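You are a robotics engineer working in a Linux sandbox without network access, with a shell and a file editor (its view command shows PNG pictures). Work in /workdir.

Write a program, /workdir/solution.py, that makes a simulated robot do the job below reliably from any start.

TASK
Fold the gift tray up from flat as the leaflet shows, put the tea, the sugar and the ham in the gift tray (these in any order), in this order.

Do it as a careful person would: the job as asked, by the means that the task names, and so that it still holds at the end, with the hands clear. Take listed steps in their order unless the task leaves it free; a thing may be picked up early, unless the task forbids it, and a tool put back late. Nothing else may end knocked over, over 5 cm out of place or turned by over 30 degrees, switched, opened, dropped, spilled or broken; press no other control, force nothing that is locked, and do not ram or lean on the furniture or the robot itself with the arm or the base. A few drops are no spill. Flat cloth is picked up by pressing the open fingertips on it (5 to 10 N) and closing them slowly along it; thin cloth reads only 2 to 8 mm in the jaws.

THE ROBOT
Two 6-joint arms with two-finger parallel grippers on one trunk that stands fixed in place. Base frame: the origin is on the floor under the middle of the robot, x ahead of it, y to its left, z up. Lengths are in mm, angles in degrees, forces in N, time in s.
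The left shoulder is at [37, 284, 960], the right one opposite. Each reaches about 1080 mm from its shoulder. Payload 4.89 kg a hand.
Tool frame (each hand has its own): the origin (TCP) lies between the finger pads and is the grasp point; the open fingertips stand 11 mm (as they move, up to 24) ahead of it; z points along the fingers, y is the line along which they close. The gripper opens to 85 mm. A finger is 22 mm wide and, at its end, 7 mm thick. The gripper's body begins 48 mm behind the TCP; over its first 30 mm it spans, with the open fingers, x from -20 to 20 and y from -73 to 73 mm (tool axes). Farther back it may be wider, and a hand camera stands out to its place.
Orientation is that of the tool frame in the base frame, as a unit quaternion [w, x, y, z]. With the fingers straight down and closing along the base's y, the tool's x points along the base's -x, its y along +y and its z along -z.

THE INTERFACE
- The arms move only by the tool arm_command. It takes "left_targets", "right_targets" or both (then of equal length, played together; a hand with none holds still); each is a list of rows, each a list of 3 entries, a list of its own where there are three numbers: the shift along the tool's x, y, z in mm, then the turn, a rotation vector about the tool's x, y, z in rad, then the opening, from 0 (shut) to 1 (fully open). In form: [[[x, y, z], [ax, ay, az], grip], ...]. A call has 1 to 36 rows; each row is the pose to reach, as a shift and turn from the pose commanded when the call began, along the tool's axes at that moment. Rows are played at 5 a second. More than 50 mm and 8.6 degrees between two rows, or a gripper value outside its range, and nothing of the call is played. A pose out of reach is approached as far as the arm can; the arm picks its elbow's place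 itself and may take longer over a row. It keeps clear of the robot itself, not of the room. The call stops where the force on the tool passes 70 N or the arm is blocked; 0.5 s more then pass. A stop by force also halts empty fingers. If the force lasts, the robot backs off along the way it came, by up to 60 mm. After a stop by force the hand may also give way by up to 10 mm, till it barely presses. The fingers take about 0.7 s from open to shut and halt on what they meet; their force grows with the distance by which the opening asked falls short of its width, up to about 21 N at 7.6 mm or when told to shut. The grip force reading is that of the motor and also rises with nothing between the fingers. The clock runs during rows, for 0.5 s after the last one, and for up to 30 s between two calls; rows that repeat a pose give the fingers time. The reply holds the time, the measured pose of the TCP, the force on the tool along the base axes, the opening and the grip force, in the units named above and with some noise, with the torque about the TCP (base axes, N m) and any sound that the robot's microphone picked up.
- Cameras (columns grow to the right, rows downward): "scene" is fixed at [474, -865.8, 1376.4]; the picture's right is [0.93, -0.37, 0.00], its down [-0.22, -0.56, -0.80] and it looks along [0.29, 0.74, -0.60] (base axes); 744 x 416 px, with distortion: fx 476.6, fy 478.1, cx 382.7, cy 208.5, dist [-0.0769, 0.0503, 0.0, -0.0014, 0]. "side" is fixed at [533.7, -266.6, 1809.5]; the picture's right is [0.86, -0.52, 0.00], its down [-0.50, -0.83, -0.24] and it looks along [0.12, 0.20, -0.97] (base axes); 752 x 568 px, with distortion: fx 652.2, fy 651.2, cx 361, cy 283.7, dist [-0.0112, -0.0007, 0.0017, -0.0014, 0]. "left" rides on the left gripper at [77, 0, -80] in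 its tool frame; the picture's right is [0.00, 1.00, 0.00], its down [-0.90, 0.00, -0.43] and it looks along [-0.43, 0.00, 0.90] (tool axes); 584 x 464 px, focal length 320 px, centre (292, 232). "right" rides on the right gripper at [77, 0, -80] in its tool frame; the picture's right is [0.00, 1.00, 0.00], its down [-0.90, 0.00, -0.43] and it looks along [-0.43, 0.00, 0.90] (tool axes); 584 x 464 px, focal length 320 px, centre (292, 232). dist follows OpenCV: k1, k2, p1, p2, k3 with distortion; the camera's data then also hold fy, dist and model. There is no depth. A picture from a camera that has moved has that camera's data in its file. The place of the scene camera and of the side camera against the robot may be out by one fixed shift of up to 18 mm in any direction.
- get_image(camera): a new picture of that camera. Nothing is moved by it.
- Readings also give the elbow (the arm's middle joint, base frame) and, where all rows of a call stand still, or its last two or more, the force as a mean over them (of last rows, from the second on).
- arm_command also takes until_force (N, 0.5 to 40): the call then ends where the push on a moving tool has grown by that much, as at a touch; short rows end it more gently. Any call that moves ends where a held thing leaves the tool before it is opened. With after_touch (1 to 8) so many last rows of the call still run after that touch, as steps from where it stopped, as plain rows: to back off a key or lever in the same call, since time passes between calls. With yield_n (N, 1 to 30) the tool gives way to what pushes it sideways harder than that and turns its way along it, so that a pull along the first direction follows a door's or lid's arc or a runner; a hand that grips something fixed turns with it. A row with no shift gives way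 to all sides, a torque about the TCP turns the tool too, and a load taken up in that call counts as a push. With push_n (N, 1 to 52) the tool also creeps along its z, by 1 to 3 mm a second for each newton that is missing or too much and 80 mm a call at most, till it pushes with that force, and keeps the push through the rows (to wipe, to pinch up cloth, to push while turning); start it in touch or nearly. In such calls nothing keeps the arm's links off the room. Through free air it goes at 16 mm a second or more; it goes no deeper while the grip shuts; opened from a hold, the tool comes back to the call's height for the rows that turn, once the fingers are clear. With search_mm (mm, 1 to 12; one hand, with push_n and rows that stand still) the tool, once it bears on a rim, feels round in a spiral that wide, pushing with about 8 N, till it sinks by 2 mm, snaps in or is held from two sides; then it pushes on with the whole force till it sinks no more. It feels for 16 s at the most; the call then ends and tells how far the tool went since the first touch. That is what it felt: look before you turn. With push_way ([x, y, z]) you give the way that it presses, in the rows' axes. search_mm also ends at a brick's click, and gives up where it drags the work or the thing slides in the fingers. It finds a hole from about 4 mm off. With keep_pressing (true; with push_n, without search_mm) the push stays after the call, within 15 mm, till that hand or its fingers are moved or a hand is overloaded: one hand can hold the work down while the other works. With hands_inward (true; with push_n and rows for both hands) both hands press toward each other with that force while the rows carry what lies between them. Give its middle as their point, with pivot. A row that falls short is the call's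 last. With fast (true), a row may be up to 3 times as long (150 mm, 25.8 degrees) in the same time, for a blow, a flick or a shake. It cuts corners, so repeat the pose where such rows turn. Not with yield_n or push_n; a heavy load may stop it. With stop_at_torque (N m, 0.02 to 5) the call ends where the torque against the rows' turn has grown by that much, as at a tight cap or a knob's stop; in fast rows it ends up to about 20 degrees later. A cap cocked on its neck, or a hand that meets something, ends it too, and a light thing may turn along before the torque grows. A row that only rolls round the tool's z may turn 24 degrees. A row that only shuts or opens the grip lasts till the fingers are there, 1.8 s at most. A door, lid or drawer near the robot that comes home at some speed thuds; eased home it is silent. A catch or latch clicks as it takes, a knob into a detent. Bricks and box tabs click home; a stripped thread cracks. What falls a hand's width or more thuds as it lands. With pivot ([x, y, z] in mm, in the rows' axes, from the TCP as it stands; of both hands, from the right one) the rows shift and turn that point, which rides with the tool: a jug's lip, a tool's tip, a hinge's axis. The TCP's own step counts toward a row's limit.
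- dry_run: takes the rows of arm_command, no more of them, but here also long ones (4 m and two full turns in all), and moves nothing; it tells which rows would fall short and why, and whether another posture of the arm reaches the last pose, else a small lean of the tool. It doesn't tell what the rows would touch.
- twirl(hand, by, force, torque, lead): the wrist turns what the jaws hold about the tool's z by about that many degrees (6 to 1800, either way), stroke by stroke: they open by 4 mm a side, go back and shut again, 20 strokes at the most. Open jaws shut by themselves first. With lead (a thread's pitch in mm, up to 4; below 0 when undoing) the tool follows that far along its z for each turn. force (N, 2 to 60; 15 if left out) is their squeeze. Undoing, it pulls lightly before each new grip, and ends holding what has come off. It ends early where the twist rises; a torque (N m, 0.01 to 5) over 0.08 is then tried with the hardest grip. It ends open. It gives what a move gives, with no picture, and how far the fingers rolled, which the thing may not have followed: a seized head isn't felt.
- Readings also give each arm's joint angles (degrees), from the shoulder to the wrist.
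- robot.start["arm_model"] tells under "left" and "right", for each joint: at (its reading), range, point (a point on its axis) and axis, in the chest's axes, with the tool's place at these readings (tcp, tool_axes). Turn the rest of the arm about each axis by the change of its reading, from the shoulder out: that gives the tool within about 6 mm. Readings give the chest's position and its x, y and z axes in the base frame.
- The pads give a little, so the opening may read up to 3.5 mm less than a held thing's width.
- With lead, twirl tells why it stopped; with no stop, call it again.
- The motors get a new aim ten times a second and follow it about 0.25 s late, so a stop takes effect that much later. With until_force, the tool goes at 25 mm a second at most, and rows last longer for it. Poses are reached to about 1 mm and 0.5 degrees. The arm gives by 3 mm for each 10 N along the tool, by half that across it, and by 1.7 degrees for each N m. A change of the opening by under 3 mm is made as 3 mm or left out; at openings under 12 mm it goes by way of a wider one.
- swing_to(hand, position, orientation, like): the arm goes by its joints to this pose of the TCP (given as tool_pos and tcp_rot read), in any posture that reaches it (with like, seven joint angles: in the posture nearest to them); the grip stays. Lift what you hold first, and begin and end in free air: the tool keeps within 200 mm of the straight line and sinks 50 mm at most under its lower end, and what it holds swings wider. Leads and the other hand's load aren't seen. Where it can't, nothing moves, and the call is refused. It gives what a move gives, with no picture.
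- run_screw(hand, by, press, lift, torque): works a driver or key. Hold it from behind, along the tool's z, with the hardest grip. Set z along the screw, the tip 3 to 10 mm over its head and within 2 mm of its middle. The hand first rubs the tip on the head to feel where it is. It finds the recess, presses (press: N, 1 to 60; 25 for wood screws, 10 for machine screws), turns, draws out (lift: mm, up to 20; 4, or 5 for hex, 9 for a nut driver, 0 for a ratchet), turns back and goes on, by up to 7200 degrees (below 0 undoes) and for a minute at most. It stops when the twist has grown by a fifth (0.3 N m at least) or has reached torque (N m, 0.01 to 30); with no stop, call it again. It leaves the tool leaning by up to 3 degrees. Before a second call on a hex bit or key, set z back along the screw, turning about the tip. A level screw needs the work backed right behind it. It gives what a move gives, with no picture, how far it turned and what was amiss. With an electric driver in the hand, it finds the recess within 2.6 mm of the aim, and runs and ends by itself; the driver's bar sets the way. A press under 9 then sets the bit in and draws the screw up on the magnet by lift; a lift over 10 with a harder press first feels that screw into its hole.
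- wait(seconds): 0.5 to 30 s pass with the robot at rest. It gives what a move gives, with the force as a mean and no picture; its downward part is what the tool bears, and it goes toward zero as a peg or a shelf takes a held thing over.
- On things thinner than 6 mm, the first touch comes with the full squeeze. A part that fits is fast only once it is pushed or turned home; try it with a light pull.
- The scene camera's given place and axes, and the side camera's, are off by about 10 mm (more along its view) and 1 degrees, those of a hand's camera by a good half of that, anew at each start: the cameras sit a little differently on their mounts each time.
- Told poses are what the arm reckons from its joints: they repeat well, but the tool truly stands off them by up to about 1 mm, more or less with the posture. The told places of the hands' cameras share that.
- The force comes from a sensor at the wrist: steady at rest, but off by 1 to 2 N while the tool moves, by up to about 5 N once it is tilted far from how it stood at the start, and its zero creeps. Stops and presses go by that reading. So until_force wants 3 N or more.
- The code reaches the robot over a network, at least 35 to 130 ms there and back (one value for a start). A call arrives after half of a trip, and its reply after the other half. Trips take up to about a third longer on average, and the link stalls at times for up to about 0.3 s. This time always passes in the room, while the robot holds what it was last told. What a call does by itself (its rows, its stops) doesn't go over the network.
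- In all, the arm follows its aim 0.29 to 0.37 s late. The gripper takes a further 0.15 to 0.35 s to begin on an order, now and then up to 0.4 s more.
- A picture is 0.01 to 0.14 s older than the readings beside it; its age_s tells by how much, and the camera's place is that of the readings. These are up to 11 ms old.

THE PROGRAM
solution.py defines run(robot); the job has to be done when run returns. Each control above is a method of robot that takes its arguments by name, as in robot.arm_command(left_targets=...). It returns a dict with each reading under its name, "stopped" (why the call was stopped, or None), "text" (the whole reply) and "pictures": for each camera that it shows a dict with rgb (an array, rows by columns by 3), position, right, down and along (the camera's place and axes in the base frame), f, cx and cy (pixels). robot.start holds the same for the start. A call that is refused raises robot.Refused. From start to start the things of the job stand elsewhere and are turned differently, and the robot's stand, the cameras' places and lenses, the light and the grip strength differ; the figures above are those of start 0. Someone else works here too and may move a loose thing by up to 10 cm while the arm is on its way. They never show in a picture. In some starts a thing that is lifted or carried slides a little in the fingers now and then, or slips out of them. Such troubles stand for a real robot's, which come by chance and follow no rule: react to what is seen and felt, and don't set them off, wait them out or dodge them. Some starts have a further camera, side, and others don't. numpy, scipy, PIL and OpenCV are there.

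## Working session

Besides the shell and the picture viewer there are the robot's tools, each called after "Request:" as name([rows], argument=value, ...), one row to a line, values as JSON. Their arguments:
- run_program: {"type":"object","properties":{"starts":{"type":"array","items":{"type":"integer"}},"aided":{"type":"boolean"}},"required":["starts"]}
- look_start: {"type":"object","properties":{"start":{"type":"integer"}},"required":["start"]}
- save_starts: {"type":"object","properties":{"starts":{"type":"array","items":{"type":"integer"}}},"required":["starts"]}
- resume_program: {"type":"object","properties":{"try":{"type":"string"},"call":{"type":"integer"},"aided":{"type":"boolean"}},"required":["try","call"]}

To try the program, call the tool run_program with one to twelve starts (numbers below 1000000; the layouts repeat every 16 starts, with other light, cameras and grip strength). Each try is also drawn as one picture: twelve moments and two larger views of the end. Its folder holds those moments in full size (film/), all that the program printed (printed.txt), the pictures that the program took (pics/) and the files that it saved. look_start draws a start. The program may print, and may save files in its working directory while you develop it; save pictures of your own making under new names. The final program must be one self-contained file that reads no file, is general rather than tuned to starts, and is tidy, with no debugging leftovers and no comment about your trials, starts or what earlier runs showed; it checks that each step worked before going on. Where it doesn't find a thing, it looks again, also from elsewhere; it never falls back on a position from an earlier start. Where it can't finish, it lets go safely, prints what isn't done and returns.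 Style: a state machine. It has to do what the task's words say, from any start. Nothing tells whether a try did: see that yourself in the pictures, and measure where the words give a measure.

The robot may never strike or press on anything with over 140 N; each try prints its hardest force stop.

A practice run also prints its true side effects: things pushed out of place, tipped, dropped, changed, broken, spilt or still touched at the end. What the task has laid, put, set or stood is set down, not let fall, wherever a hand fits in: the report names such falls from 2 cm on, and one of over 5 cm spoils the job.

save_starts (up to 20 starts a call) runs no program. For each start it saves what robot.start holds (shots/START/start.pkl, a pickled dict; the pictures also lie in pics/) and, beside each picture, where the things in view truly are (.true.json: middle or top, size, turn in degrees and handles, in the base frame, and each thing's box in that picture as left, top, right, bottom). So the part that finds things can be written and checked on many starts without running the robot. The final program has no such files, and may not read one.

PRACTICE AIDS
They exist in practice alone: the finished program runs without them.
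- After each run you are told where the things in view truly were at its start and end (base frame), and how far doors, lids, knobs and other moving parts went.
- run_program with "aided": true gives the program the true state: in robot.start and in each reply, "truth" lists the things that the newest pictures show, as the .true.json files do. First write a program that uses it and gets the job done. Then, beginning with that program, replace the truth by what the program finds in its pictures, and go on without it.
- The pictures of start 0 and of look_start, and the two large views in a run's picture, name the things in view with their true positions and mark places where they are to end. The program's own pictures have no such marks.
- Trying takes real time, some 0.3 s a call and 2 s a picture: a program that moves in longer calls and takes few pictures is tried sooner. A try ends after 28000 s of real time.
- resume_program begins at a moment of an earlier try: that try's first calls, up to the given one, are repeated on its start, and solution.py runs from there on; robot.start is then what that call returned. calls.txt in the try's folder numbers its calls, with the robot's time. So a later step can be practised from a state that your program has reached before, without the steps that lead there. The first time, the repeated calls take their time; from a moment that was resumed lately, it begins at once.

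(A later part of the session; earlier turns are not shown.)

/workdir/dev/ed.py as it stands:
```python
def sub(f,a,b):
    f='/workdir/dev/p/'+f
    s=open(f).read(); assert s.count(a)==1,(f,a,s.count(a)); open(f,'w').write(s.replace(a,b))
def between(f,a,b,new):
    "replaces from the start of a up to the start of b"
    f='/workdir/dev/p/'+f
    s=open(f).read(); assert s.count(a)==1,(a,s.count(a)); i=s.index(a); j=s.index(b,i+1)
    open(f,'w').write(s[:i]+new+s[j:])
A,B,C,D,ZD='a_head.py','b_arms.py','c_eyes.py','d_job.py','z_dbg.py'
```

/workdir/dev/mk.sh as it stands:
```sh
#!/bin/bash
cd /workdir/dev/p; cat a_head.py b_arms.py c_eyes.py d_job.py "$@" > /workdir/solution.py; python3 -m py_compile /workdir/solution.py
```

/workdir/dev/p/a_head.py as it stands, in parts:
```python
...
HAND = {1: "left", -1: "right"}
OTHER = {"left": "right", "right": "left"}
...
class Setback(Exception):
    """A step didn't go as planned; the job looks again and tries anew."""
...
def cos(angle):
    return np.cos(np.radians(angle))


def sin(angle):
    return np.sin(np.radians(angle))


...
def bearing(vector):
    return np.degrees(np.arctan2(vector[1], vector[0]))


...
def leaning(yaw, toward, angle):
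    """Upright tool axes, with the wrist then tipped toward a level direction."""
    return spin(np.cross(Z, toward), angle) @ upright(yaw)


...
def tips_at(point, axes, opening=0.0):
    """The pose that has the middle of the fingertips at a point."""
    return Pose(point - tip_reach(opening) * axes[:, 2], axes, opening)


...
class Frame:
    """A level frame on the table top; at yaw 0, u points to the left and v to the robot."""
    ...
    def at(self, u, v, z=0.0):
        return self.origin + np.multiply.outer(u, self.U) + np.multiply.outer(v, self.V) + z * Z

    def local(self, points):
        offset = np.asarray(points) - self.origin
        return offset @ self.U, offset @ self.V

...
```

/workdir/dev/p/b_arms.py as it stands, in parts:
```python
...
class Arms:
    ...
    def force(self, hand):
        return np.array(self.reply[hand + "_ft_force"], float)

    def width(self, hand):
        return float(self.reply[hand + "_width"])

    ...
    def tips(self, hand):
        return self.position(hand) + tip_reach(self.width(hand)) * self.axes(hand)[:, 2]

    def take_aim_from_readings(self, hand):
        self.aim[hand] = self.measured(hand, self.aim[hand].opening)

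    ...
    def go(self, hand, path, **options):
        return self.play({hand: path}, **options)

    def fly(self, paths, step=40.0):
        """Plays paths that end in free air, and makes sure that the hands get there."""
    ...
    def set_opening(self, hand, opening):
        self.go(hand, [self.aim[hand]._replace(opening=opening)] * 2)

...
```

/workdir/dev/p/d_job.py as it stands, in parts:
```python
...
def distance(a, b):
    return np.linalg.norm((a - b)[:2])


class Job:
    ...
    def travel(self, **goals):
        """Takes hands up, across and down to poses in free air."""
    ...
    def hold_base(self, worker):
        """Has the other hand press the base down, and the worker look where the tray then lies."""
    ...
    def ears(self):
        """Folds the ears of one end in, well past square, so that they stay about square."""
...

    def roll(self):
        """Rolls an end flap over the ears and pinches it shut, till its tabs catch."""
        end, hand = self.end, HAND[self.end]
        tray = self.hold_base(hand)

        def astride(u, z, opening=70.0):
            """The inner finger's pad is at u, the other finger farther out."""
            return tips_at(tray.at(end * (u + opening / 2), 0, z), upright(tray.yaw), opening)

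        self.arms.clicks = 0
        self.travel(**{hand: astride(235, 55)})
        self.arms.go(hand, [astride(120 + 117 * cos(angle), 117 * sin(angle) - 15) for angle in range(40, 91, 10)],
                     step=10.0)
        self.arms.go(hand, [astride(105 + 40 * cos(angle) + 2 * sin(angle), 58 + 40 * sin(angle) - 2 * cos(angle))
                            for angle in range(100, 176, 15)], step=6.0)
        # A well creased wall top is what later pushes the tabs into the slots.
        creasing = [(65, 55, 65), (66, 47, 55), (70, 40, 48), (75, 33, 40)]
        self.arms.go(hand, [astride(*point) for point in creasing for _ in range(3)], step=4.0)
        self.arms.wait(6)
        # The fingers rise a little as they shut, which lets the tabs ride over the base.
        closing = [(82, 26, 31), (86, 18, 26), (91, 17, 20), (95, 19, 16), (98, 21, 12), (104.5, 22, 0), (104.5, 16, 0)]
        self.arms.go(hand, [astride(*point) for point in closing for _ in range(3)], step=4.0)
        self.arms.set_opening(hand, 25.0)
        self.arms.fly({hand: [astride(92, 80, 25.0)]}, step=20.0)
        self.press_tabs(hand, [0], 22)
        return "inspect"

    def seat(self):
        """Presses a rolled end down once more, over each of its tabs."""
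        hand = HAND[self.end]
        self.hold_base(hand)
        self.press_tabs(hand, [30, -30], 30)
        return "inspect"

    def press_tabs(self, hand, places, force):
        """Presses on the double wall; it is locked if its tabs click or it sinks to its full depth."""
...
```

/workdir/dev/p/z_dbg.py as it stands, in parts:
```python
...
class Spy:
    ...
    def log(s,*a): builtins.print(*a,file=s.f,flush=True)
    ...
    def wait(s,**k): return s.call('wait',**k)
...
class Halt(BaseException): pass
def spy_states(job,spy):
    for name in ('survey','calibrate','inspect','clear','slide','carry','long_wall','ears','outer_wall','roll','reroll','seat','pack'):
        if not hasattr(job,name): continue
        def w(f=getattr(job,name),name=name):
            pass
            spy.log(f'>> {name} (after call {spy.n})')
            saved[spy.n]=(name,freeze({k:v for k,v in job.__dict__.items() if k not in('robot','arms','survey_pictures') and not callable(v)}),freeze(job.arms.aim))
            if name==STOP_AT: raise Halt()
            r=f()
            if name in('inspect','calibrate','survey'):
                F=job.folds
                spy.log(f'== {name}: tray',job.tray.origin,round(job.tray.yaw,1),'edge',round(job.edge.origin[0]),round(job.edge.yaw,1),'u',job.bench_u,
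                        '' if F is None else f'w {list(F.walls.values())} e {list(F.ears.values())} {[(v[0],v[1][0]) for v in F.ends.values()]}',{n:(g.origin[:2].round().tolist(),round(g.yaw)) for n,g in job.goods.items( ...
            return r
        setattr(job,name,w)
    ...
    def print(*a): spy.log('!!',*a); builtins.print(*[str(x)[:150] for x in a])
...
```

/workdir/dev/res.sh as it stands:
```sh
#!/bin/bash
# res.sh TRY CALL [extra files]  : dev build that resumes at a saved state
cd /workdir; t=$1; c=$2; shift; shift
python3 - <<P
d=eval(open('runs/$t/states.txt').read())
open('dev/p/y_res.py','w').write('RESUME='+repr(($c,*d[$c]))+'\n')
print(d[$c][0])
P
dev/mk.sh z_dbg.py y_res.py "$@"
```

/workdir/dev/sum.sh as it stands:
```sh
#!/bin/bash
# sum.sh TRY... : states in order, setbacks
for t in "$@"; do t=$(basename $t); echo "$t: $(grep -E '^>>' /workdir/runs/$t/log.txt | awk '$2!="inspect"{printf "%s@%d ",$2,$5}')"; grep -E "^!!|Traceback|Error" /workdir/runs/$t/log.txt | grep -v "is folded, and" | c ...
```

```bash
cd /workdir; python3 - <<'E'
import sys; sys.path.insert(0,'/workdir/dev')
from ed import *
between(D,'    def roll(self):','    def seat(self):','''    def jaws(self, inner, outer):
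        """The pose that has the two fingertips at these places (u, z) of the end that is worked on."""
        tray = self.tray
        across = np.subtract(outer, inner)
        u, z = np.add(outer, inner) / 2
        return tips_at(tray.at(self.end * u, 0, z), leaning(tray.yaw, self.end * tray.U, -bearing(across)),
                       np.hypot(*across))

    def astride(self, u, z, opening):
        """The upright pose that has the inner fingertip at (u, z)."""
        return self.jaws((u, z), (u + opening, z))

    def roll(self):
        """Rolls an end flap over the ears and down inside, and presses its tabs into the slots."""
        hand = HAND[self.end]
        self.hold_base(hand)
        self.arms.clicks = 0
        if self.folds.ends[self.end][0] == "loose":
            self.gather_flap(hand)
        else:
            self.bend_flap(hand)
        # A well creased wall top is what later pushes the tabs into the slots.
        self.arms.wait(6)
        tucked = any(self.tuck_flap(hand, rise) for rise in (5, 8, 11))
        self.arms.set_opening(hand, 25.0)
        self.arms.fly({hand: [self.astride(92, 80, 25)]}, step=20.0)
        if not tucked:
            raise Setback("the inner wall won't go against the ears")
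        self.press_tabs(hand, [0], 22)
        return "inspect"

    def bend_flap(self, hand):
        """Pushes a straight flap upright, and bends it down over the ears."""
        self.travel(**{hand: self.astride(235, 55, 70)})
        self.arms.go(hand, [self.astride(120 + 117 * cos(angle), 117 * sin(angle) - 15, 70)
                            for angle in range(40, 91, 10)], step=10.0)
        self.arms.go(hand, [self.astride(105 + 40 * cos(angle) + 2 * sin(angle), 58 + 40 * sin(angle) - 2 * cos(angle), 70)
                            for angle in range(100, 176, 15)], step=6.0)
        self.squeeze(hand, [self.astride(*point) for point in ((65, 55, 65), (66, 47, 55), (70, 40, 48), (75, 33, 40))])

    def gather_flap(self, hand):
        """Takes a flap that has sprung back into an arch between the jaws, and bends it down again."""
        self.travel(**{hand: self.jaws((106, 115), (175, 67))})
        if self.arms.go(hand, [self.jaws((76, 72), (145, 24))], step=5.0, until_force=6):
            raise Setback("the fingers met the flap")
        self.arms.go(hand, [self.jaws((42, 72), (111, 24))], step=4.0)
        self.squeeze(hand, [self.jaws((55, 63), (111, 24)), self.jaws((63, 54), (112, 26)), self.jaws((66, 47), (113, 28)),
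                            self.jaws((70, 40), (114, 31)), self.astride(75, 33, 40)])

    def tuck_flap(self, hand, rise):
        """Brings the inner wall against the ears; returns whether the double wall is then thin."""
        self.squeeze(hand, [self.astride(82, 26, 31), self.astride(84, 19, 28)])
        # The inner finger goes on alone and rises, so that the tabs ride over the base.
        self.arms.go(hand, [self.astride(100.5, 19 + rise, 28)], step=1.5)
        self.squeeze(hand, [self.astride(u, 19 + rise, opening) for u, opening in ((99.5, 22), (99.5, 16), (104.5, 0))])
        self.squeeze(hand, [self.astride(104.5, 14 + rise, 0)])
        if self.arms.width(hand) < 12.5:
            return True
        self.arms.set_opening(hand, 28.0)
        return False

    def squeeze(self, hand, path):
        """Plays a path with pauses in which the fingers catch up with the arm."""
        self.arms.go(hand, [pose for pose in path for _ in range(3)], step=4.0)

''')
sub(ZD,"'roll','reroll','seat'","'roll','seat'")
E
cat > dev/p/x_t.py <<'E'
def tweak(job):
    job.visits['roll']=0
    job.pack=lambda: 'done'
E
dev/res.sh 034_start18 230 x_t.py
```

```text
roll
```

Request:
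resume_program(try="034_start18", call=230, aided=true)

```text
start 18: the program ran to its end; ended at 1398 s after 497 calls; force stops 1, the hardest at 70 N; side effects: none; picture: runs/035_start18/film.png
truly, at the start (base frame, mm): gift tray middle [803.0, -60.0, 741.0], turned 113.0 degrees; tea middle [761.0, 326.0, 750.0], turned 170.0 degrees; gift tray inside top [799.0, -62.0, 743.0], turned 113.0 degrees; sugar middle [685.0, -358.0, 750.0], turned -177.0 degrees; ham middle [913.0, -384.0, 751.0], turned 45.0 degrees; gift tray left back ear middle [770.0, -220.0, 741.0], turned to 0.0 degrees (shut 90.0, open 0.0); gift tray right back ear middle [665.0, 27.0, 741.0], turned to 0.0 degrees (shut 90.0, open 0.0); gift tray right inner wall middle [726.0, 121.0, 741.0], turned to 0.0 degrees (shut 90.0, open 0.0); gift tray right wall top middle [738.0, 93.0, 741.0], turned to 0.0 degrees (shut 90.0, open 0.0); gift tray back wall middle [716.0, -97.0, 741.0], turned to 0.0 degrees (shut 90.0, open 0.0); gift tray right outer wall middle [750.0, 65.0, 741.0], turned to 0.0 degrees (shut 90.0, open 0.0); gift tray left wall top middle [868.0, -214.0, 741.0], turned to 0.0 degrees (shut 90.0, open 0.0); gift tray left outer wall middle [856.0, -186.0, 741.0], turned to 0.0 degrees (shut 90.0, open 0.0); gift tray left inner wall middle [880.0, -242.0, 741.0], turned to 0.0 degrees (shut 90.0, open 0.0); gift tray right front ear middle [836.0, 100.0, 741.0], turned to 0.0 degrees (shut 90.0, open 0.0)
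truly, at the end (base frame, mm): gift tray middle [693.0, 0.0, 741.0], turned -90.0 degrees; tea middle [763.0, 326.0, 750.0], turned 171.0 degrees; gift tray inside top [697.0, 0.0, 743.0], turned -90.0 degrees; sugar middle [685.0, -358.0, 750.0], turned -177.0 degrees; ham middle [913.0, -384.0, 751.0], turned 45.0 degrees; gift tray right inner wall middle [692.0, -170.0, 806.0], turned to 1.3 degrees (shut 90.0, open 0.0); gift tray right wall top middle [693.0, -150.0, 783.0], turned to 1.3 degrees (shut 90.0, open 0.0); gift tray left wall top middle [693.0, 144.0, 788.0], turned to 23.0 degrees (shut 90.0, open 0.0); gift tray left inner wall middle [693.0, 119.0, 800.0], turned to 87.0 degrees (shut 90.0, open 0.0); gift tray left front ear middle [657.0, 104.0, 767.0], turned to 91.2 degrees (shut 90.0, open 0.0); gift tray right front ear middle [656.0, -106.0, 767.0], turned to 89.0 degrees (shut 90.0, open 0.0); gift tray left outer wall middle [693.0, 125.0, 763.0], turned to 51.1 degrees (shut 90.0, open 0.0); gift tray right outer wall middle [693.0, -128.0, 761.0], turned to 45.5 degrees (shut 90.0, open 0.0); gift tray left back ear middle [730.0, 105.0, 768.0], turned to 88.5 degrees (shut 90.0, open 0.0); gift tray right back ear middle [730.0, -106.0, 768.0], turned to 88.9 degrees (shut 90.0, open 0.0); gift tray front wall middle [627.0, 0.0, 769.0], turned to 90.7 degrees (shut 90.0, open 0.0)
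truly, parts that move: gift tray left back ear turns from 90 (shut) to 0 (open) degrees: 0 at the start, -48.6 to 150.7 on the way, 88.5 at the end; gift tray right back ear turns from 90 (shut) to 0 (open) degrees: 0 at the start, -48.6 to 151.9 on the way, 88.9 at the end; gift tray right inner wall turns from 90 (shut) to 0 (open) degrees: 0 at the start, -1.6 to 11 on the way, 1.3 at the end; gift tray right wall top turns from 90 (shut) to 0 (open) degrees: 0 at the start, -1.6 to 13.3 on the way, 1.3 at the end; gift tray back wall turns from 90 (shut) to 0 (open) degrees: 0 at the start, 0 to 151.8 on the way, 89.5 at the end; gift tray right outer wall turns from 90 (shut) to 0 (open) degrees: 0 at the start, 0 to 90.5 on the way, 45.5 at the end; gift tray left wall top turns from 90 (shut) to 0 (open) degrees: 0 at the start, -5.4 to 99.1 on the way, 23 at the end; gift tray left outer wall turns from 90 (shut) to 0 (open) degrees: 0 at the start, 0 to 90.7 on the way, 51.1 at the end
Setback at the step 'roll': stopped in row 3 (right hand): the force on the tool passed its limit at 70 N (the readings are from after the stop); the 
Setback at the step 'inspect': row 1 steps farther than a row can; nothing moved
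Setback at the step 'roll': stopped in row 13 (left hand): the held thing left the tool; the commanded pose is now the measured one
Setback at the step 'inspect': the tray isn't to be seen
Setback at the step 'inspect': the tray isn't to be seen
Setback at the step 'inspect': the tray isn't to be seen
Setback at the step 'roll': stopped in row 6 (left hand): the held thing left the tool; the commanded pose is now the measured one
Setback at the step 'outer_wall': the card isn't felt where it was seen
Setback at the step 'roll': stopped in row 4 (left hand): the held thing left the tool; the commanded pose is now the measured one
Giving up at the step 'roll'.
Not done: the gift tray isn't fully folded.
Not done: the tea isn't in the gift tray.
Not done: the ham isn't in the gift tray.
Not done: the sugar isn't in the gift tray.
```

```bash
cd /workdir; cat > dev/lg.sh <<'E'
#!/bin/bash
# lg.sh TRY FROM TO : calls of a try, short
awk -v a=$2 -v b=$3 '$1>=a && $1<=b' /workdir/runs/$1/log.txt | grep -E "^    [0-9]" | sed -E 's/stopped in row ([0-9]+) \([a-z]+ hand\): the force on the tool changed by as much as was asked; the ?c?/TOUCH\1/; s/stopped in row ([0-9]+) \(([lr])[a-z]+ hand\): the force on the tool passed its limit at ([0-9]+) N \(the read[a-z]*/FORCE\1\2\3/; s/stopped in row ([0-9]+) \(([lr])[a-z]+ hand\): the held thing left the tool; the commanded pose [a-z ]*/LEFT\1\2 /;s/stops so far: [0-9]+, the hardest at [0-9]+ N//; s/ (until_force|push_n)=/ f/; s/ +/ /g' | cut -c1-${4:-210}
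E
dev/sum.sh 035_start18 | head -1;  dev/lg.sh 035_start18 238 262
```

```text
035_start18: roll@230 carry@256 roll@264 carry@505 outer_wall@514 carry@532 roll@541 roll@568 carry@632 outer_wall@641 outer_wall@649 carry@669 roll@679 roll@697 
 238 t543 l18 [690.9 155.3 857.8] F[ 0.1 0.9 -0.7] w70.0 w 90 90 |l e 90 92 o 89 4 3 |r e 89 89 o 46 1 1 | 691 1 741 -90.0 
 239 t547 l14 [690.6 100.7 820.5] F[0.1 1. 2.2] w70.8 w 90 90 |l e 90 92 o 90 68 13 |r e 89 89 o 46 1 1 | 691 1 741 -90.0 
 240 t551 l16 [690.7 94.4 797.4] F[-0.9 -0.4 3.4] w40.7 w 90 90 |l e 90 91 o 89 99 26 |r e 89 89 o 46 1 1 | 691 1 741 -90.0 
 241 t558 w 90 90 |l e 90 90 o 90 99 26 |r e 89 89 o 46 1 1 | 691 2 741 -90.0 
 242 t560 l8 [690.7 97.9 783.6] F[ 0.4 -1.3 3.1] w28.4 w 90 90 |l e 90 90 o 90 99 51 |r e 89 89 o 46 1 1 | 691 2 741 -90.0 
 243 t563 l12 [690.6 111.8 787.8] F[ 0.5 -7.7 0.8] w29.3 w 90 90 |l e 90 90 o 89 98 62 |r e 89 89 o 45 1 1 | 692 6 741 -90.0 
 244 t564 l10 [691.6 109.8 788.1] F[-0.3 -1. 1.4] w22.8 FORCE3r70 w 90 90 |l e 90 90 o 89 98 58 |r e 89 89 o 45 1 1 | 692 10 741 -90.0 
 245 t566 l2 [691.4 109.5 788.6] F[ 0.1 -0.9 0.8] w32.1 w 90 90 |l e 90 90 o 89 97 51 |r e 89 89 o 45 1 1 | 692 10 741 -90.0 
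 246 t568 l6 [691.3 109.9 897.6] F[ 0. -0.2 -0.7] w32.1 r6 [698.4 -53.6 898.1] F[0.4 0.2 0.6] w0.0 w 90 90 |l e 89 89 o 81 77 42 |r e 89 89 o 44 1 1 | 692 40 792 -90.0 28
 247 t570 l9 [555.8 340.6 954. ] F[ 0.4 -1.2 -0.1] w17.2 r9 [ 555.8 -339.7 953.3] F[0.1 0. 0.2] w0.0 w 90 90 |l e 89 89 o 64 69 47 |r e 88 89 o 44 1 1 | 558 278 812 -90.0 41
 248 t573 l10 [707.8 0.6 989.8] F[-0.2 0.3 0.1] w1.3 w 90 90 |l e 89 89 o 68 78 23 |r e 88 88 o 56 1 1 | 709 -30 831 -90.0 56
 249 picture left
 250 t574 l9 [703.1 5.9 993.5] F[ 0.2 -0.4 -0.6] w0.4 r9 [ 555.6 -337.5 957.2] F[-0.1 -0.1 0.5] w0.0 LEFT1l 90 90 |l e 88 89 o 48 58 25 |r e 88 88 o 46 1 1 | 711 -17 741 -92.0 
 251 t577 l10 [556.1 340.2 954.4] F[ 0.2 -0.9 -0.1] w0.4 w 90 90 |l e 88 89 o 48 58 25 |r e 88 88 o 46 1 1 | 711 -17 741 -92.0 
 252 t581 l10 [708. 0.8 991.4] F[ 0.2 -0.2 -0.7] w0.4 w 90 90 |l e 88 89 o 48 58 25 |r e 88 88 o 46 1 1 | 711 -17 741 -92.0 
 253 picture left
 254 t585 l9 [556.4 322.6 955. ] F[ 0.3 -0.5 -0.4] w0.4 w 90 90 |l e 88 89 o 48 58 25 |r e 88 88 o 46 1 1 | 711 -17 741 -92.0 
 255 t588 r10 [727.3 -17.6 991.5] F[0.4 0.8 0.3] w0.0 w 90 90 |l e 88 89 o 48 58 25 |r e 88 88 o 46 1 1 | 711 -17 741 -92.0 
 256 picture right
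 257 t592 r14 [641.1 -16.7 836.7] F[-0.1 0.4 0.4] w44.8 w 90 90 |l e 88 89 o 48 58 25 |r e 88 88 o 46 1 1 | 711 -17 741 -92.0 
 258 t596 r9 [641.1 -15.4 791.9] F[0.4 0.2 1.2] w44.8 f4 w 90 90 |l e 88 89 o 48 58 25 |r e 88 88 o 46 1 1 | 711 -17 741 -92.0 
 259 t597 r2 [641. -15.4 791.9] F[0.7 0.2 1.2] w2.8 w 90 90 |l e 88 89 o 48 58 25 |r e 88 88 o 45 1 1 | 708 -17 742 -92.0 
 260 t598 r2 [623.8 0.5 792.1] F[-0.1 0.2 0.3] w2.8 w 90 90 |l e 88 89 o 48 58 25 |r e 88 88 o 45 1 1 | 690 1 742 -90.0 
 261 t600 r2 [623.8 0.4 792. ] F[-0.1 -0.2 0.4] w40.0 w 90 90 |l e 88 89 o 48 58 25 |r e 88 88 o 45 1 1 | 690 1 741 -90.0 
 262 t602 r5 [623.6 0.3 897.3] F[ 0.5 -0.1 -0.2] w40.0 w 90 90 |l e 88 89 o 48 58 25 |r e 88 88 o 45 1 1 | 690 1 741 -90.0 
```

```bash
cd /workdir; cat > dev/p/x_t.py <<'E'
def show(job,label):
    A=job.arms; T=job.robot.truth; hand=HAND[job.end]; o=OTHER[hand]
    e='left' if distance(np.array(T['gift tray left outer wall']['centre']),job.tray.at(job.end*108,0))<60 else 'right'
    g=lambda n:T[f'gift tray {e} {n}']['now']
    t=A.tips(hand); u,v=job.tray.local(t)
    builtins.print(label,f'tips u{job.end*u:.1f} z{t[2]-job.height:.1f} w{A.width(hand):.1f} F',A.force(hand),'H',A.force(o),f'hz{A.tips(o)[2]-job.height:.1f} |',g('outer wall'),g('wall top'),g('inner wall'),'e',g('front ear'),g('back ear'),T['gift tray']['centre'],T['gift tray']['tilt'])
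def tweak(job):
    A=job.arms; hand=HAND[job.end]
    job.tray=Frame([691.0,1.0,job.height],0.0)
    A.aim[hand]=job.astride(75,33,40); A.take_aim_from_readings(OTHER[hand])
    job.squeeze(hand,[job.astride(82,26,31)]); show(job,'a')
    job.squeeze(hand,[job.astride(84,19,28)]); show(job,'b')
    try:
        for u,z in ((86,19.5),(88,20),(90,21),(92,22),(94,23),(96,24)):
            A.go(hand,[job.astride(u,z,28)]*2); show(job,u)
    except Setback as e: builtins.print(e)
    job.let_go=lambda:None
    return 'done'
E
dev/res.sh 034_start18 230 x_t.py
```

```text
roll
```

Request:
resume_program(try="034_start18", call=241, aided=true)

```text
start 18: the program ran to its end; ended at 568 s after 8 calls; force stops 0; side effects: gift is still touched; gift left inner is still touched; picture: runs/036_start18/film.png
truly, at the start (base frame, mm): gift tray middle [803.0, -60.0, 741.0], turned 113.0 degrees; tea middle [761.0, 326.0, 750.0], turned 170.0 degrees; gift tray inside top [799.0, -62.0, 743.0], turned 113.0 degrees; sugar middle [685.0, -358.0, 750.0], turned -177.0 degrees; ham middle [913.0, -384.0, 751.0], turned 45.0 degrees; gift tray left back ear middle [770.0, -220.0, 741.0], turned to 0.0 degrees (shut 90.0, open 0.0); gift tray right back ear middle [665.0, 27.0, 741.0], turned to 0.0 degrees (shut 90.0, open 0.0); gift tray right inner wall middle [726.0, 121.0, 741.0], turned to 0.0 degrees (shut 90.0, open 0.0); gift tray right wall top middle [738.0, 93.0, 741.0], turned to 0.0 degrees (shut 90.0, open 0.0); gift tray back wall middle [716.0, -97.0, 741.0], turned to 0.0 degrees (shut 90.0, open 0.0); gift tray right outer wall middle [750.0, 65.0, 741.0], turned to 0.0 degrees (shut 90.0, open 0.0); gift tray left wall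 top middle [868.0, -214.0, 741.0], turned to 0.0 degrees (shut 90.0, open 0.0); gift tray left outer wall middle [856.0, -186.0, 741.0], turned to 0.0 degrees (shut 90.0, open 0.0); gift tray left inner wall middle [880.0, -242.0, 741.0], turned to 0.0 degrees (shut 90.0, open 0.0); gift tray right front ear middle [836.0, 100.0, 741.0], turned to 0.0 degrees (shut 90.0, open 0.0)
truly, at the end (base frame, mm): gift tray middle [692.0, 3.0, 741.0], turned -90.0 degrees; tea middle [761.0, 326.0, 750.0], turned 170.0 degrees; gift tray inside top [696.0, 3.0, 743.0], turned -90.0 degrees; sugar middle [685.0, -358.0, 750.0], turned -177.0 degrees; ham middle [913.0, -384.0, 751.0], turned 45.0 degrees; gift tray left wall top middle [692.0, 109.0, 796.0], turned to 97.7 degrees (shut 90.0, open 0.0); gift tray left outer wall middle [692.0, 112.0, 769.0], turned to 88.9 degrees (shut 90.0, open 0.0); gift tray left inner wall middle [692.0, 96.0, 770.0], turned to 62.1 degrees (shut 90.0, open 0.0); gift tray left front ear middle [655.0, 108.0, 768.0], turned to 89.5 degrees (shut 90.0, open 0.0); gift tray left back ear middle [729.0, 108.0, 768.0], turned to 89.5 degrees (shut 90.0, open 0.0); gift tray right back ear middle [728.0, -102.0, 768.0], turned to 89.1 degrees (shut 90.0, open 0.0); gift tray right front ear middle [654.0, -102.0, 768.0], turned to 89.4 degrees (shut 90.0, open 0.0); gift tray right outer wall middle [691.0, -125.0, 761.0], turned to 45.8 degrees (shut 90.0, open 0.0); gift tray back wall middle [758.0, 3.0, 769.0], turned to 89.6 degrees (shut 90.0, open 0.0); gift tray front wall middle [625.0, 3.0, 769.0], turned to 89.8 degrees (shut 90.0, open 0.0); gift tray right wall top middle [691.0, -146.0, 784.0], turned to 1.3 degrees (shut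 90.0, open 0.0)
truly, parts that move: gift tray left back ear turns from 90 (shut) to 0 (open) degrees: 0 at the start, 0 to 90.1 on the way, 89.5 at the end; gift tray right back ear turns from 90 (shut) to 0 (open) degrees: 0 at the start, 0 to 89.2 on the way, 89.1 at the end; gift tray right inner wall turns from 90 (shut) to 0 (open) degrees: 0 at the start, 0 to 1.4 on the way, 1.3 at the end; gift tray right wall top turns from 90 (shut) to 0 (open) degrees: 0 at the start, 0 to 1.3 on the way, 1.3 at the end; gift tray back wall turns from 90 (shut) to 0 (open) degrees: 0 at the start, 0 to 89.6 on the way, 89.6 at the end; gift tray right outer wall turns from 90 (shut) to 0 (open) degrees: 0 at the start, 0 to 46 on the way, 45.8 at the end; gift tray left wall top turns from 90 (shut) to 0 (open) degrees: 0 at the start, 0 to 99.6 on the way, 97.7 at the end; gift tray left outer wall turns from 90 (shut) to 0 (open) degrees: 0 at the start, 0 to 90.5 on the way, 88.9 at the end
a tips u95.6 z27.7 w31.2 F [ 0.1 -1.3  3.8] H [-5.  -1.5 23.9] hz2.4 | 90.0 99.6 40.9 e 90.1 89.7 [691.0, 2.0, 741.0] 0
b tips u97.2 z20.8 w27.2 F [-0.3  1.4  4.8] H [-4.6 -1.6 23.8] hz2.4 | 90.2 99.6 51.9 e 90.0 89.8 [691.0, 2.0, 741.0] 0
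86 tips u98.1 z19.1 w26.5 F [ 1.5 -2.4  1.7] H [-4.7 -1.5 24.3] hz2.4 | 90.3 99.5 54.6 e 89.8 89.8 [691.0, 2.0, 741.0] 0
88 tips u99.9 z19.1 w26.7 F [ 1.2 -3.7 -0.7] H [-4.9 -1.5 23.9] hz2.4 | 90.2 99.2 56.9 e 89.7 89.7 [691.0, 2.0, 741.0] 0
90 tips u101.6 z19.8 w26.7 F [ 0.3 -3.6 -1.3] H [-4.8 -1.5 24.1] hz2.4 | 89.8 98.8 59.5 e 89.6 89.6 [691.0, 2.0, 741.0] 0
92 tips u103.0 z20.4 w26.7 F [ 0.2 -4.7 -1.5] H [-4.7 -1.1 24.2] hz2.4 | 88.9 98.1 61.6 e 89.5 89.5 [691.0, 2.0, 741.0] 0
94 tips u104.8 z21.9 w27.2 F [-0.1 -5.8 -1.8] H [-4.3 -1.1 24.4] hz2.4 | 88.9 97.8 62.0 e 89.5 89.5 [691.0, 3.0, 741.0] 0
96 tips u105.9 z23.1 w27.6 F [ 0.3 -8.1 -1.6] H [-3.7  0.2 23.9] hz2.4 | 88.9 97.7 62.1 e 89.5 89.5 [692.0, 3.0, 741.0] 0
The gift tray is folded, and the tea, the sugar and the ham are in it.
```

```bash
cd /workdir; ls; ls dev dev/p; wc -l dev/p/*.py; cat dev/p/a_head.py
```

```text
__pycache__
dev
pics
runs
shots
solution.py
start0
tab.py
v
dev:
e1.py
e10.py
e11.py
e12.py
e13.py
e14.py
e15.py
e16.py
e17.py
e18.py
e19.py
e2.py
e20.py
e3.py
e4.py
e5.py
e6.py
e7.py
e8.py
e9.py
ed.py
fold0.py
fold1.py
fold2.py
lg.sh
lib0.py
load.py
mk.sh
mont.py
p
rect.py
res.sh
rolls.sh
st.sh
sum.sh
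tf.py

dev/p:
a_head.py
b_arms.py
c_eyes.py
d_job.py
t_gather.py
x_dry.py
x_map.py
x_short.py
x_t.py
y_res.py
z_dbg.py
  158 dev/p/a_head.py
  123 dev/p/b_arms.py
  376 dev/p/c_eyes.py
  696 dev/p/d_job.py
   18 dev/p/t_gather.py
   13 dev/p/x_dry.py
   23 dev/p/x_map.py
    8 dev/p/x_short.py
   18 dev/p/x_t.py
    1 dev/p/y_res.py
   80 dev/p/z_dbg.py
 1514 total
"""Fold a gift tray from its flat blank, then put the tea, the sugar and the ham in it.

The blank is slid to the table's front edge, so that a finger can get under its flaps.
One hand holds the base down while the other folds: long walls, ears, outer end walls,
and last the inner end walls, whose tabs are pressed into their slots.  After every step
a hand camera measures the tray, and what it shows chooses the next state.

Lengths are in mm, angles in degrees, forces in N.
"""
from collections import Counter, namedtuple

import cv2
import numpy as np
from scipy.optimize import least_squares
from scipy.spatial.transform import Rotation

X, Y, Z = np.eye(3)
HANDS = ("left", "right")
SIDE = {"left": 1, "right": -1}
HAND = {1: "left", -1: "right"}
OTHER = {"left": "right", "right": "left"}

# The robot.
ARM_BASE = {"left": np.array([60.0, 420.0, 960.0]), "right": np.array([60.0, -420.0, 960.0])}
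WRIST_BEHIND_TCP, WRIST_ASIDE, WRIST_LINK, EASY_SPAN = 242.0, 134.0, 100.0, 795.0
FULL_OPENING = 85.0
FINGER_HALF_WIDTH = 11.0
CAMERA_OFFSET = np.array([77.0, 0.0, -80.0])
ROWS_PER_CALL = 36

# The blank, in its own frame: u runs along it, v across it, both from its middle.
CARD = 3.0
BASE_U, BASE_V = 108.0, 66.5
GOLD_U, GOLD_V = 86.3, 53.0
WALL, WALL_TOP, INNER_WALL = 55.0, 7.0, 54.0
EAR_U = 105.0
EAR_OUTLINE = np.array([(0, 2), (62.5, 2), (62.5, 36.5), (38, 50.5), (0, 52.5)])
BLANK_OUTLINE = np.array([(227, 62), (168, 120), (-168, 120), (-227, 62),
                          (-227, -62), (-168, -120), (168, -120), (227, -62)], float)
FRONT, BACK = 1, -1

# The goods: size (length, width, height), tint and least brightness against the table top,
# the side that the jaws span, and the place (u, v) in the tray.
Kind = namedtuple("Kind", "size tint spread darkest span place")
GOODS = {
    "tea": Kind((88, 50, 21), (0.15, 0.02), (0.075, 0.07), -0.35, 50, (38, 0)),
    "ham": Kind((52, 52, 23), (-0.60, -0.25), (0.38, 0.30), -1.4, 52, (-36, 28)),
    "sugar": Kind((60, 44, 21), (0.42, -0.33), (0.14, 0.17), -1.2, 60, (-33, -30)),
}


class Setback(Exception):
    """A step didn't go as planned; the job looks again and tries anew."""


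# ------------------------------------------------------------------------------- geometry

Pose = namedtuple("Pose", "position axes opening")


def cos(angle):
    return np.cos(np.radians(angle))


def sin(angle):
    return np.sin(np.radians(angle))


def heading(angle):
    return np.array([cos(angle), sin(angle), 0.0])


def bearing(vector):
    return np.degrees(np.arctan2(vector[1], vector[0]))


def wrap(angle, period=360.0):
    return (angle + period / 2) % period - period / 2


def spin(axis, angle):
    return Rotation.from_rotvec(np.radians(angle) * axis / np.linalg.norm(axis)).as_matrix()


def upright(yaw):
    """Tool axes with the fingers straight down; at yaw 0 the camera is on the robot's side."""
    return spin(Z, yaw) @ np.diag([-1.0, 1.0, -1.0])


def leaning(yaw, toward, angle):
    """Upright tool axes, with the wrist then tipped toward a level direction."""
    return spin(np.cross(Z, toward), angle) @ upright(yaw)


def tip_reach(opening):
    """How far the fingertips stand ahead of the TCP."""
    return np.interp(opening, [0, 20, 40, 60, 75, 85], [23.7, 23.7, 22.2, 18.7, 14.6, 10.8])


def tips_at(point, axes, opening=0.0):
    """The pose that has the middle of the fingertips at a point."""
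    return Pose(point - tip_reach(opening) * axes[:, 2], axes, opening)


def nail_at(point, axes):
    """The pose that has the shut fingertips' edge, the one away from the camera, at a point."""
    return tips_at(point + FINGER_HALF_WIDTH * axes[:, 0], axes)


def raised(pose, by):
    return pose._replace(position=pose.position + by * Z)


def swung(pose, pivot, rotation):
    return Pose(pivot + rotation @ (pose.position - pivot), rotation @ pose.axes, pose.opening)


def yaw_of(pose):
    return bearing(-pose.axes[:, 0])


def span(hand, pose):
    """How far the arm's two long links have to stretch for a pose."""
    wrist = pose.position - WRIST_BEHIND_TCP * pose.axes[:, 2] - ARM_BASE[hand]
    return np.hypot(np.sqrt(max(wrist[:2] @ wrist[:2] - WRIST_ASIDE ** 2, 0)) - WRIST_LINK, wrist[2])


def within_reach(hand, pose, pivot, axis=None):
    """The pose, tipped about the pivot toward the arm's base as far as the reach asks."""
    best_axis = np.cross(Z, ARM_BASE[hand] - pivot)
    axis = best_axis if axis is None else np.copysign(1, axis @ best_axis) * axis
    choices = [swung(pose, pivot, spin(axis, angle)) for angle in range(0, 31, 3)]
    return next((choice for choice in choices if span(hand, choice) < EASY_SPAN), choices[-1])


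class Frame:
    """A level frame on the table top; at yaw 0, u points to the left and v to the robot."""

    def __init__(self, origin, yaw):
        self.origin = np.array(origin, float)
        self.yaw = yaw
        self.U, self.V = heading(yaw + 90), heading(yaw + 180)

    def at(self, u, v, z=0.0):
        return self.origin + np.multiply.outer(u, self.U) + np.multiply.outer(v, self.V) + z * Z

    def local(self, points):
        offset = np.asarray(points) - self.origin
        return offset @ self.U, offset @ self.V

    def toward(self, goal, share, turn):
        return Frame(self.origin + share * (goal - self.origin), self.yaw + share * turn)

    def near(self, other, distance, angle):
        return (np.linalg.norm((self.origin - other.origin)[:2]) < distance
                and abs(wrap(self.yaw - other.yaw, 180)) < angle)
```

```bash
cd /workdir; cat dev/p/b_arms.py
```

```text
# --------------------------------------------------------------------------------- motion

class Arms:
    """Plays paths of poses on one arm or both, and keeps the latest readings."""

    def __init__(self, robot):
        self.robot = robot
        self.reply = robot.start
        self.clicks = 0
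        self.aim = {hand: self.measured(hand, min(self.width(hand), FULL_OPENING)) for hand in HANDS}

    def position(self, hand):
        return np.array(self.reply[hand + "_tool_pos"], float)

    def axes(self, hand):
        w, x, y, z = self.reply[hand + "_tcp_rot"]
        return Rotation.from_quat([x, y, z, w]).as_matrix()

    def force(self, hand):
        return np.array(self.reply[hand + "_ft_force"], float)

    def width(self, hand):
        return float(self.reply[hand + "_width"])

    def measured(self, hand, opening):
        return Pose(self.position(hand), self.axes(hand), opening)

    def tips(self, hand):
        return self.position(hand) + tip_reach(self.width(hand)) * self.axes(hand)[:, 2]

    def take_aim_from_readings(self, hand):
        self.aim[hand] = self.measured(hand, self.aim[hand].opening)

    def subdivide(self, paths, step, turn):
        """Cuts the hands' paths into equally many rows of at most that step and turn."""
        rows = {hand: [] for hand in paths}
        last = {hand: self.aim[hand] for hand in paths}
        for k in range(max(map(len, paths.values()))):
            goal = {hand: path[min(k, len(path) - 1)] for hand, path in paths.items()}
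            shift = {hand: goal[hand].position - last[hand].position for hand in paths}
            twist = {hand: Rotation.from_matrix(last[hand].axes.T @ goal[hand].axes).as_rotvec()
                     for hand in paths}
            need = max(max(np.linalg.norm(shift[hand]) / step, np.degrees(np.linalg.norm(twist[hand])) / turn)
                       for hand in paths)
            count = max(1, int(np.ceil(need - 1e-6)))
            for hand in paths:
                for share in np.arange(1, count + 1) / count:
                    axes = last[hand].axes @ Rotation.from_rotvec(share * twist[hand]).as_matrix()
                    rows[hand].append(Pose(last[hand].position + share * shift[hand], axes, goal[hand].opening))
            last = goal
        return rows

    def targets(self, hand, poses):
        position, axes, _ = self.aim[hand]
        return [[(axes.T @ (pose.position - position)).tolist(),
                 Rotation.from_matrix(axes.T @ pose.axes).as_rotvec().tolist(),
                 float(np.clip(pose.opening / FULL_OPENING, 0, 1))] for pose in poses]

    def play(self, paths, step=40.0, turn=8.0, **options):
        """Plays the paths; returns whether a touch that was asked for ended them."""
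        rows = self.subdivide(paths, step, turn)
        done, count = 0, max(map(len, rows.values()))
        while done < count:
            batch = {hand: rows[hand][done:done + ROWS_PER_CALL] for hand in paths}
            targets = {hand + "_targets": self.targets(hand, batch[hand]) for hand in paths}
            self.reply = self.robot.arm_command(**targets, **options)
            self.clicks += sum(line.count("click") for line in self.reply["text"].splitlines()
                               if line.startswith("heard"))
            stopped = self.reply["stopped"] or ("out of reach" in self.reply["text"] and "a pose is out of reach")
            for hand in paths:
                self.aim[hand] = batch[hand][-1]
                if stopped or "push_n" in options:
                    self.take_aim_from_readings(hand)
            if not stopped:
                done += ROWS_PER_CALL
            elif "until_force" in options and "as much as was asked" in stopped:
                return True
            elif "held thing left" in stopped and all(self.aim[hand].opening < 1 for hand in paths):
                done += max(1, int(next(word for word in stopped.split() if word.isdigit())) - 1)
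            else:
                raise Setback(stopped)
        return False

    def go(self, hand, path, **options):
        return self.play({hand: path}, **options)

    def fly(self, paths, step=40.0):
        """Plays paths that end in free air, and makes sure that the hands get there."""
        self.play(paths, step)
        for _ in range(3):
            astray = [hand for hand in paths if self.miss(hand, paths[hand][-1]) > 1.5]
            if not astray:
                return
            for hand in astray:
                self.take_aim_from_readings(hand)
            self.play({hand: paths[hand][-1:] for hand in astray}, step)
        if any(self.miss(hand, paths[hand][-1]) > 4 for hand in paths):
            for hand in paths:
                self.take_aim_from_readings(hand)
            raise Setback("a pose is out of reach")

    def miss(self, hand, pose):
        twist = Rotation.from_matrix(self.axes(hand).T @ pose.axes).magnitude()
        return max(np.linalg.norm(self.position(hand) - pose.position), 1.5 * np.degrees(twist))

    def set_opening(self, hand, opening):
        self.go(hand, [self.aim[hand]._replace(opening=opening)] * 2)

    def touch(self, hand, pose, force=4.0):
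        """Comes down to a pose, ever more slowly; returns whether something was met."""
        room = self.aim[hand].position[2] - pose.position[2]
        return self.go(hand, [raised(pose, by) for by in range(16, -1, -2) if by < room], step=5.0,
                       until_force=force)

    def press(self, hand, force, rows=4):
        """Presses straight down, and keeps pressing till that hand moves again."""
        self.go(hand, [self.aim[hand]] * rows, push_n=force, keep_pressing=True,
                push_way=(self.aim[hand].axes.T @ -Z).tolist())

    def wait(self, seconds):
        self.reply = self.robot.wait(seconds=seconds)
```

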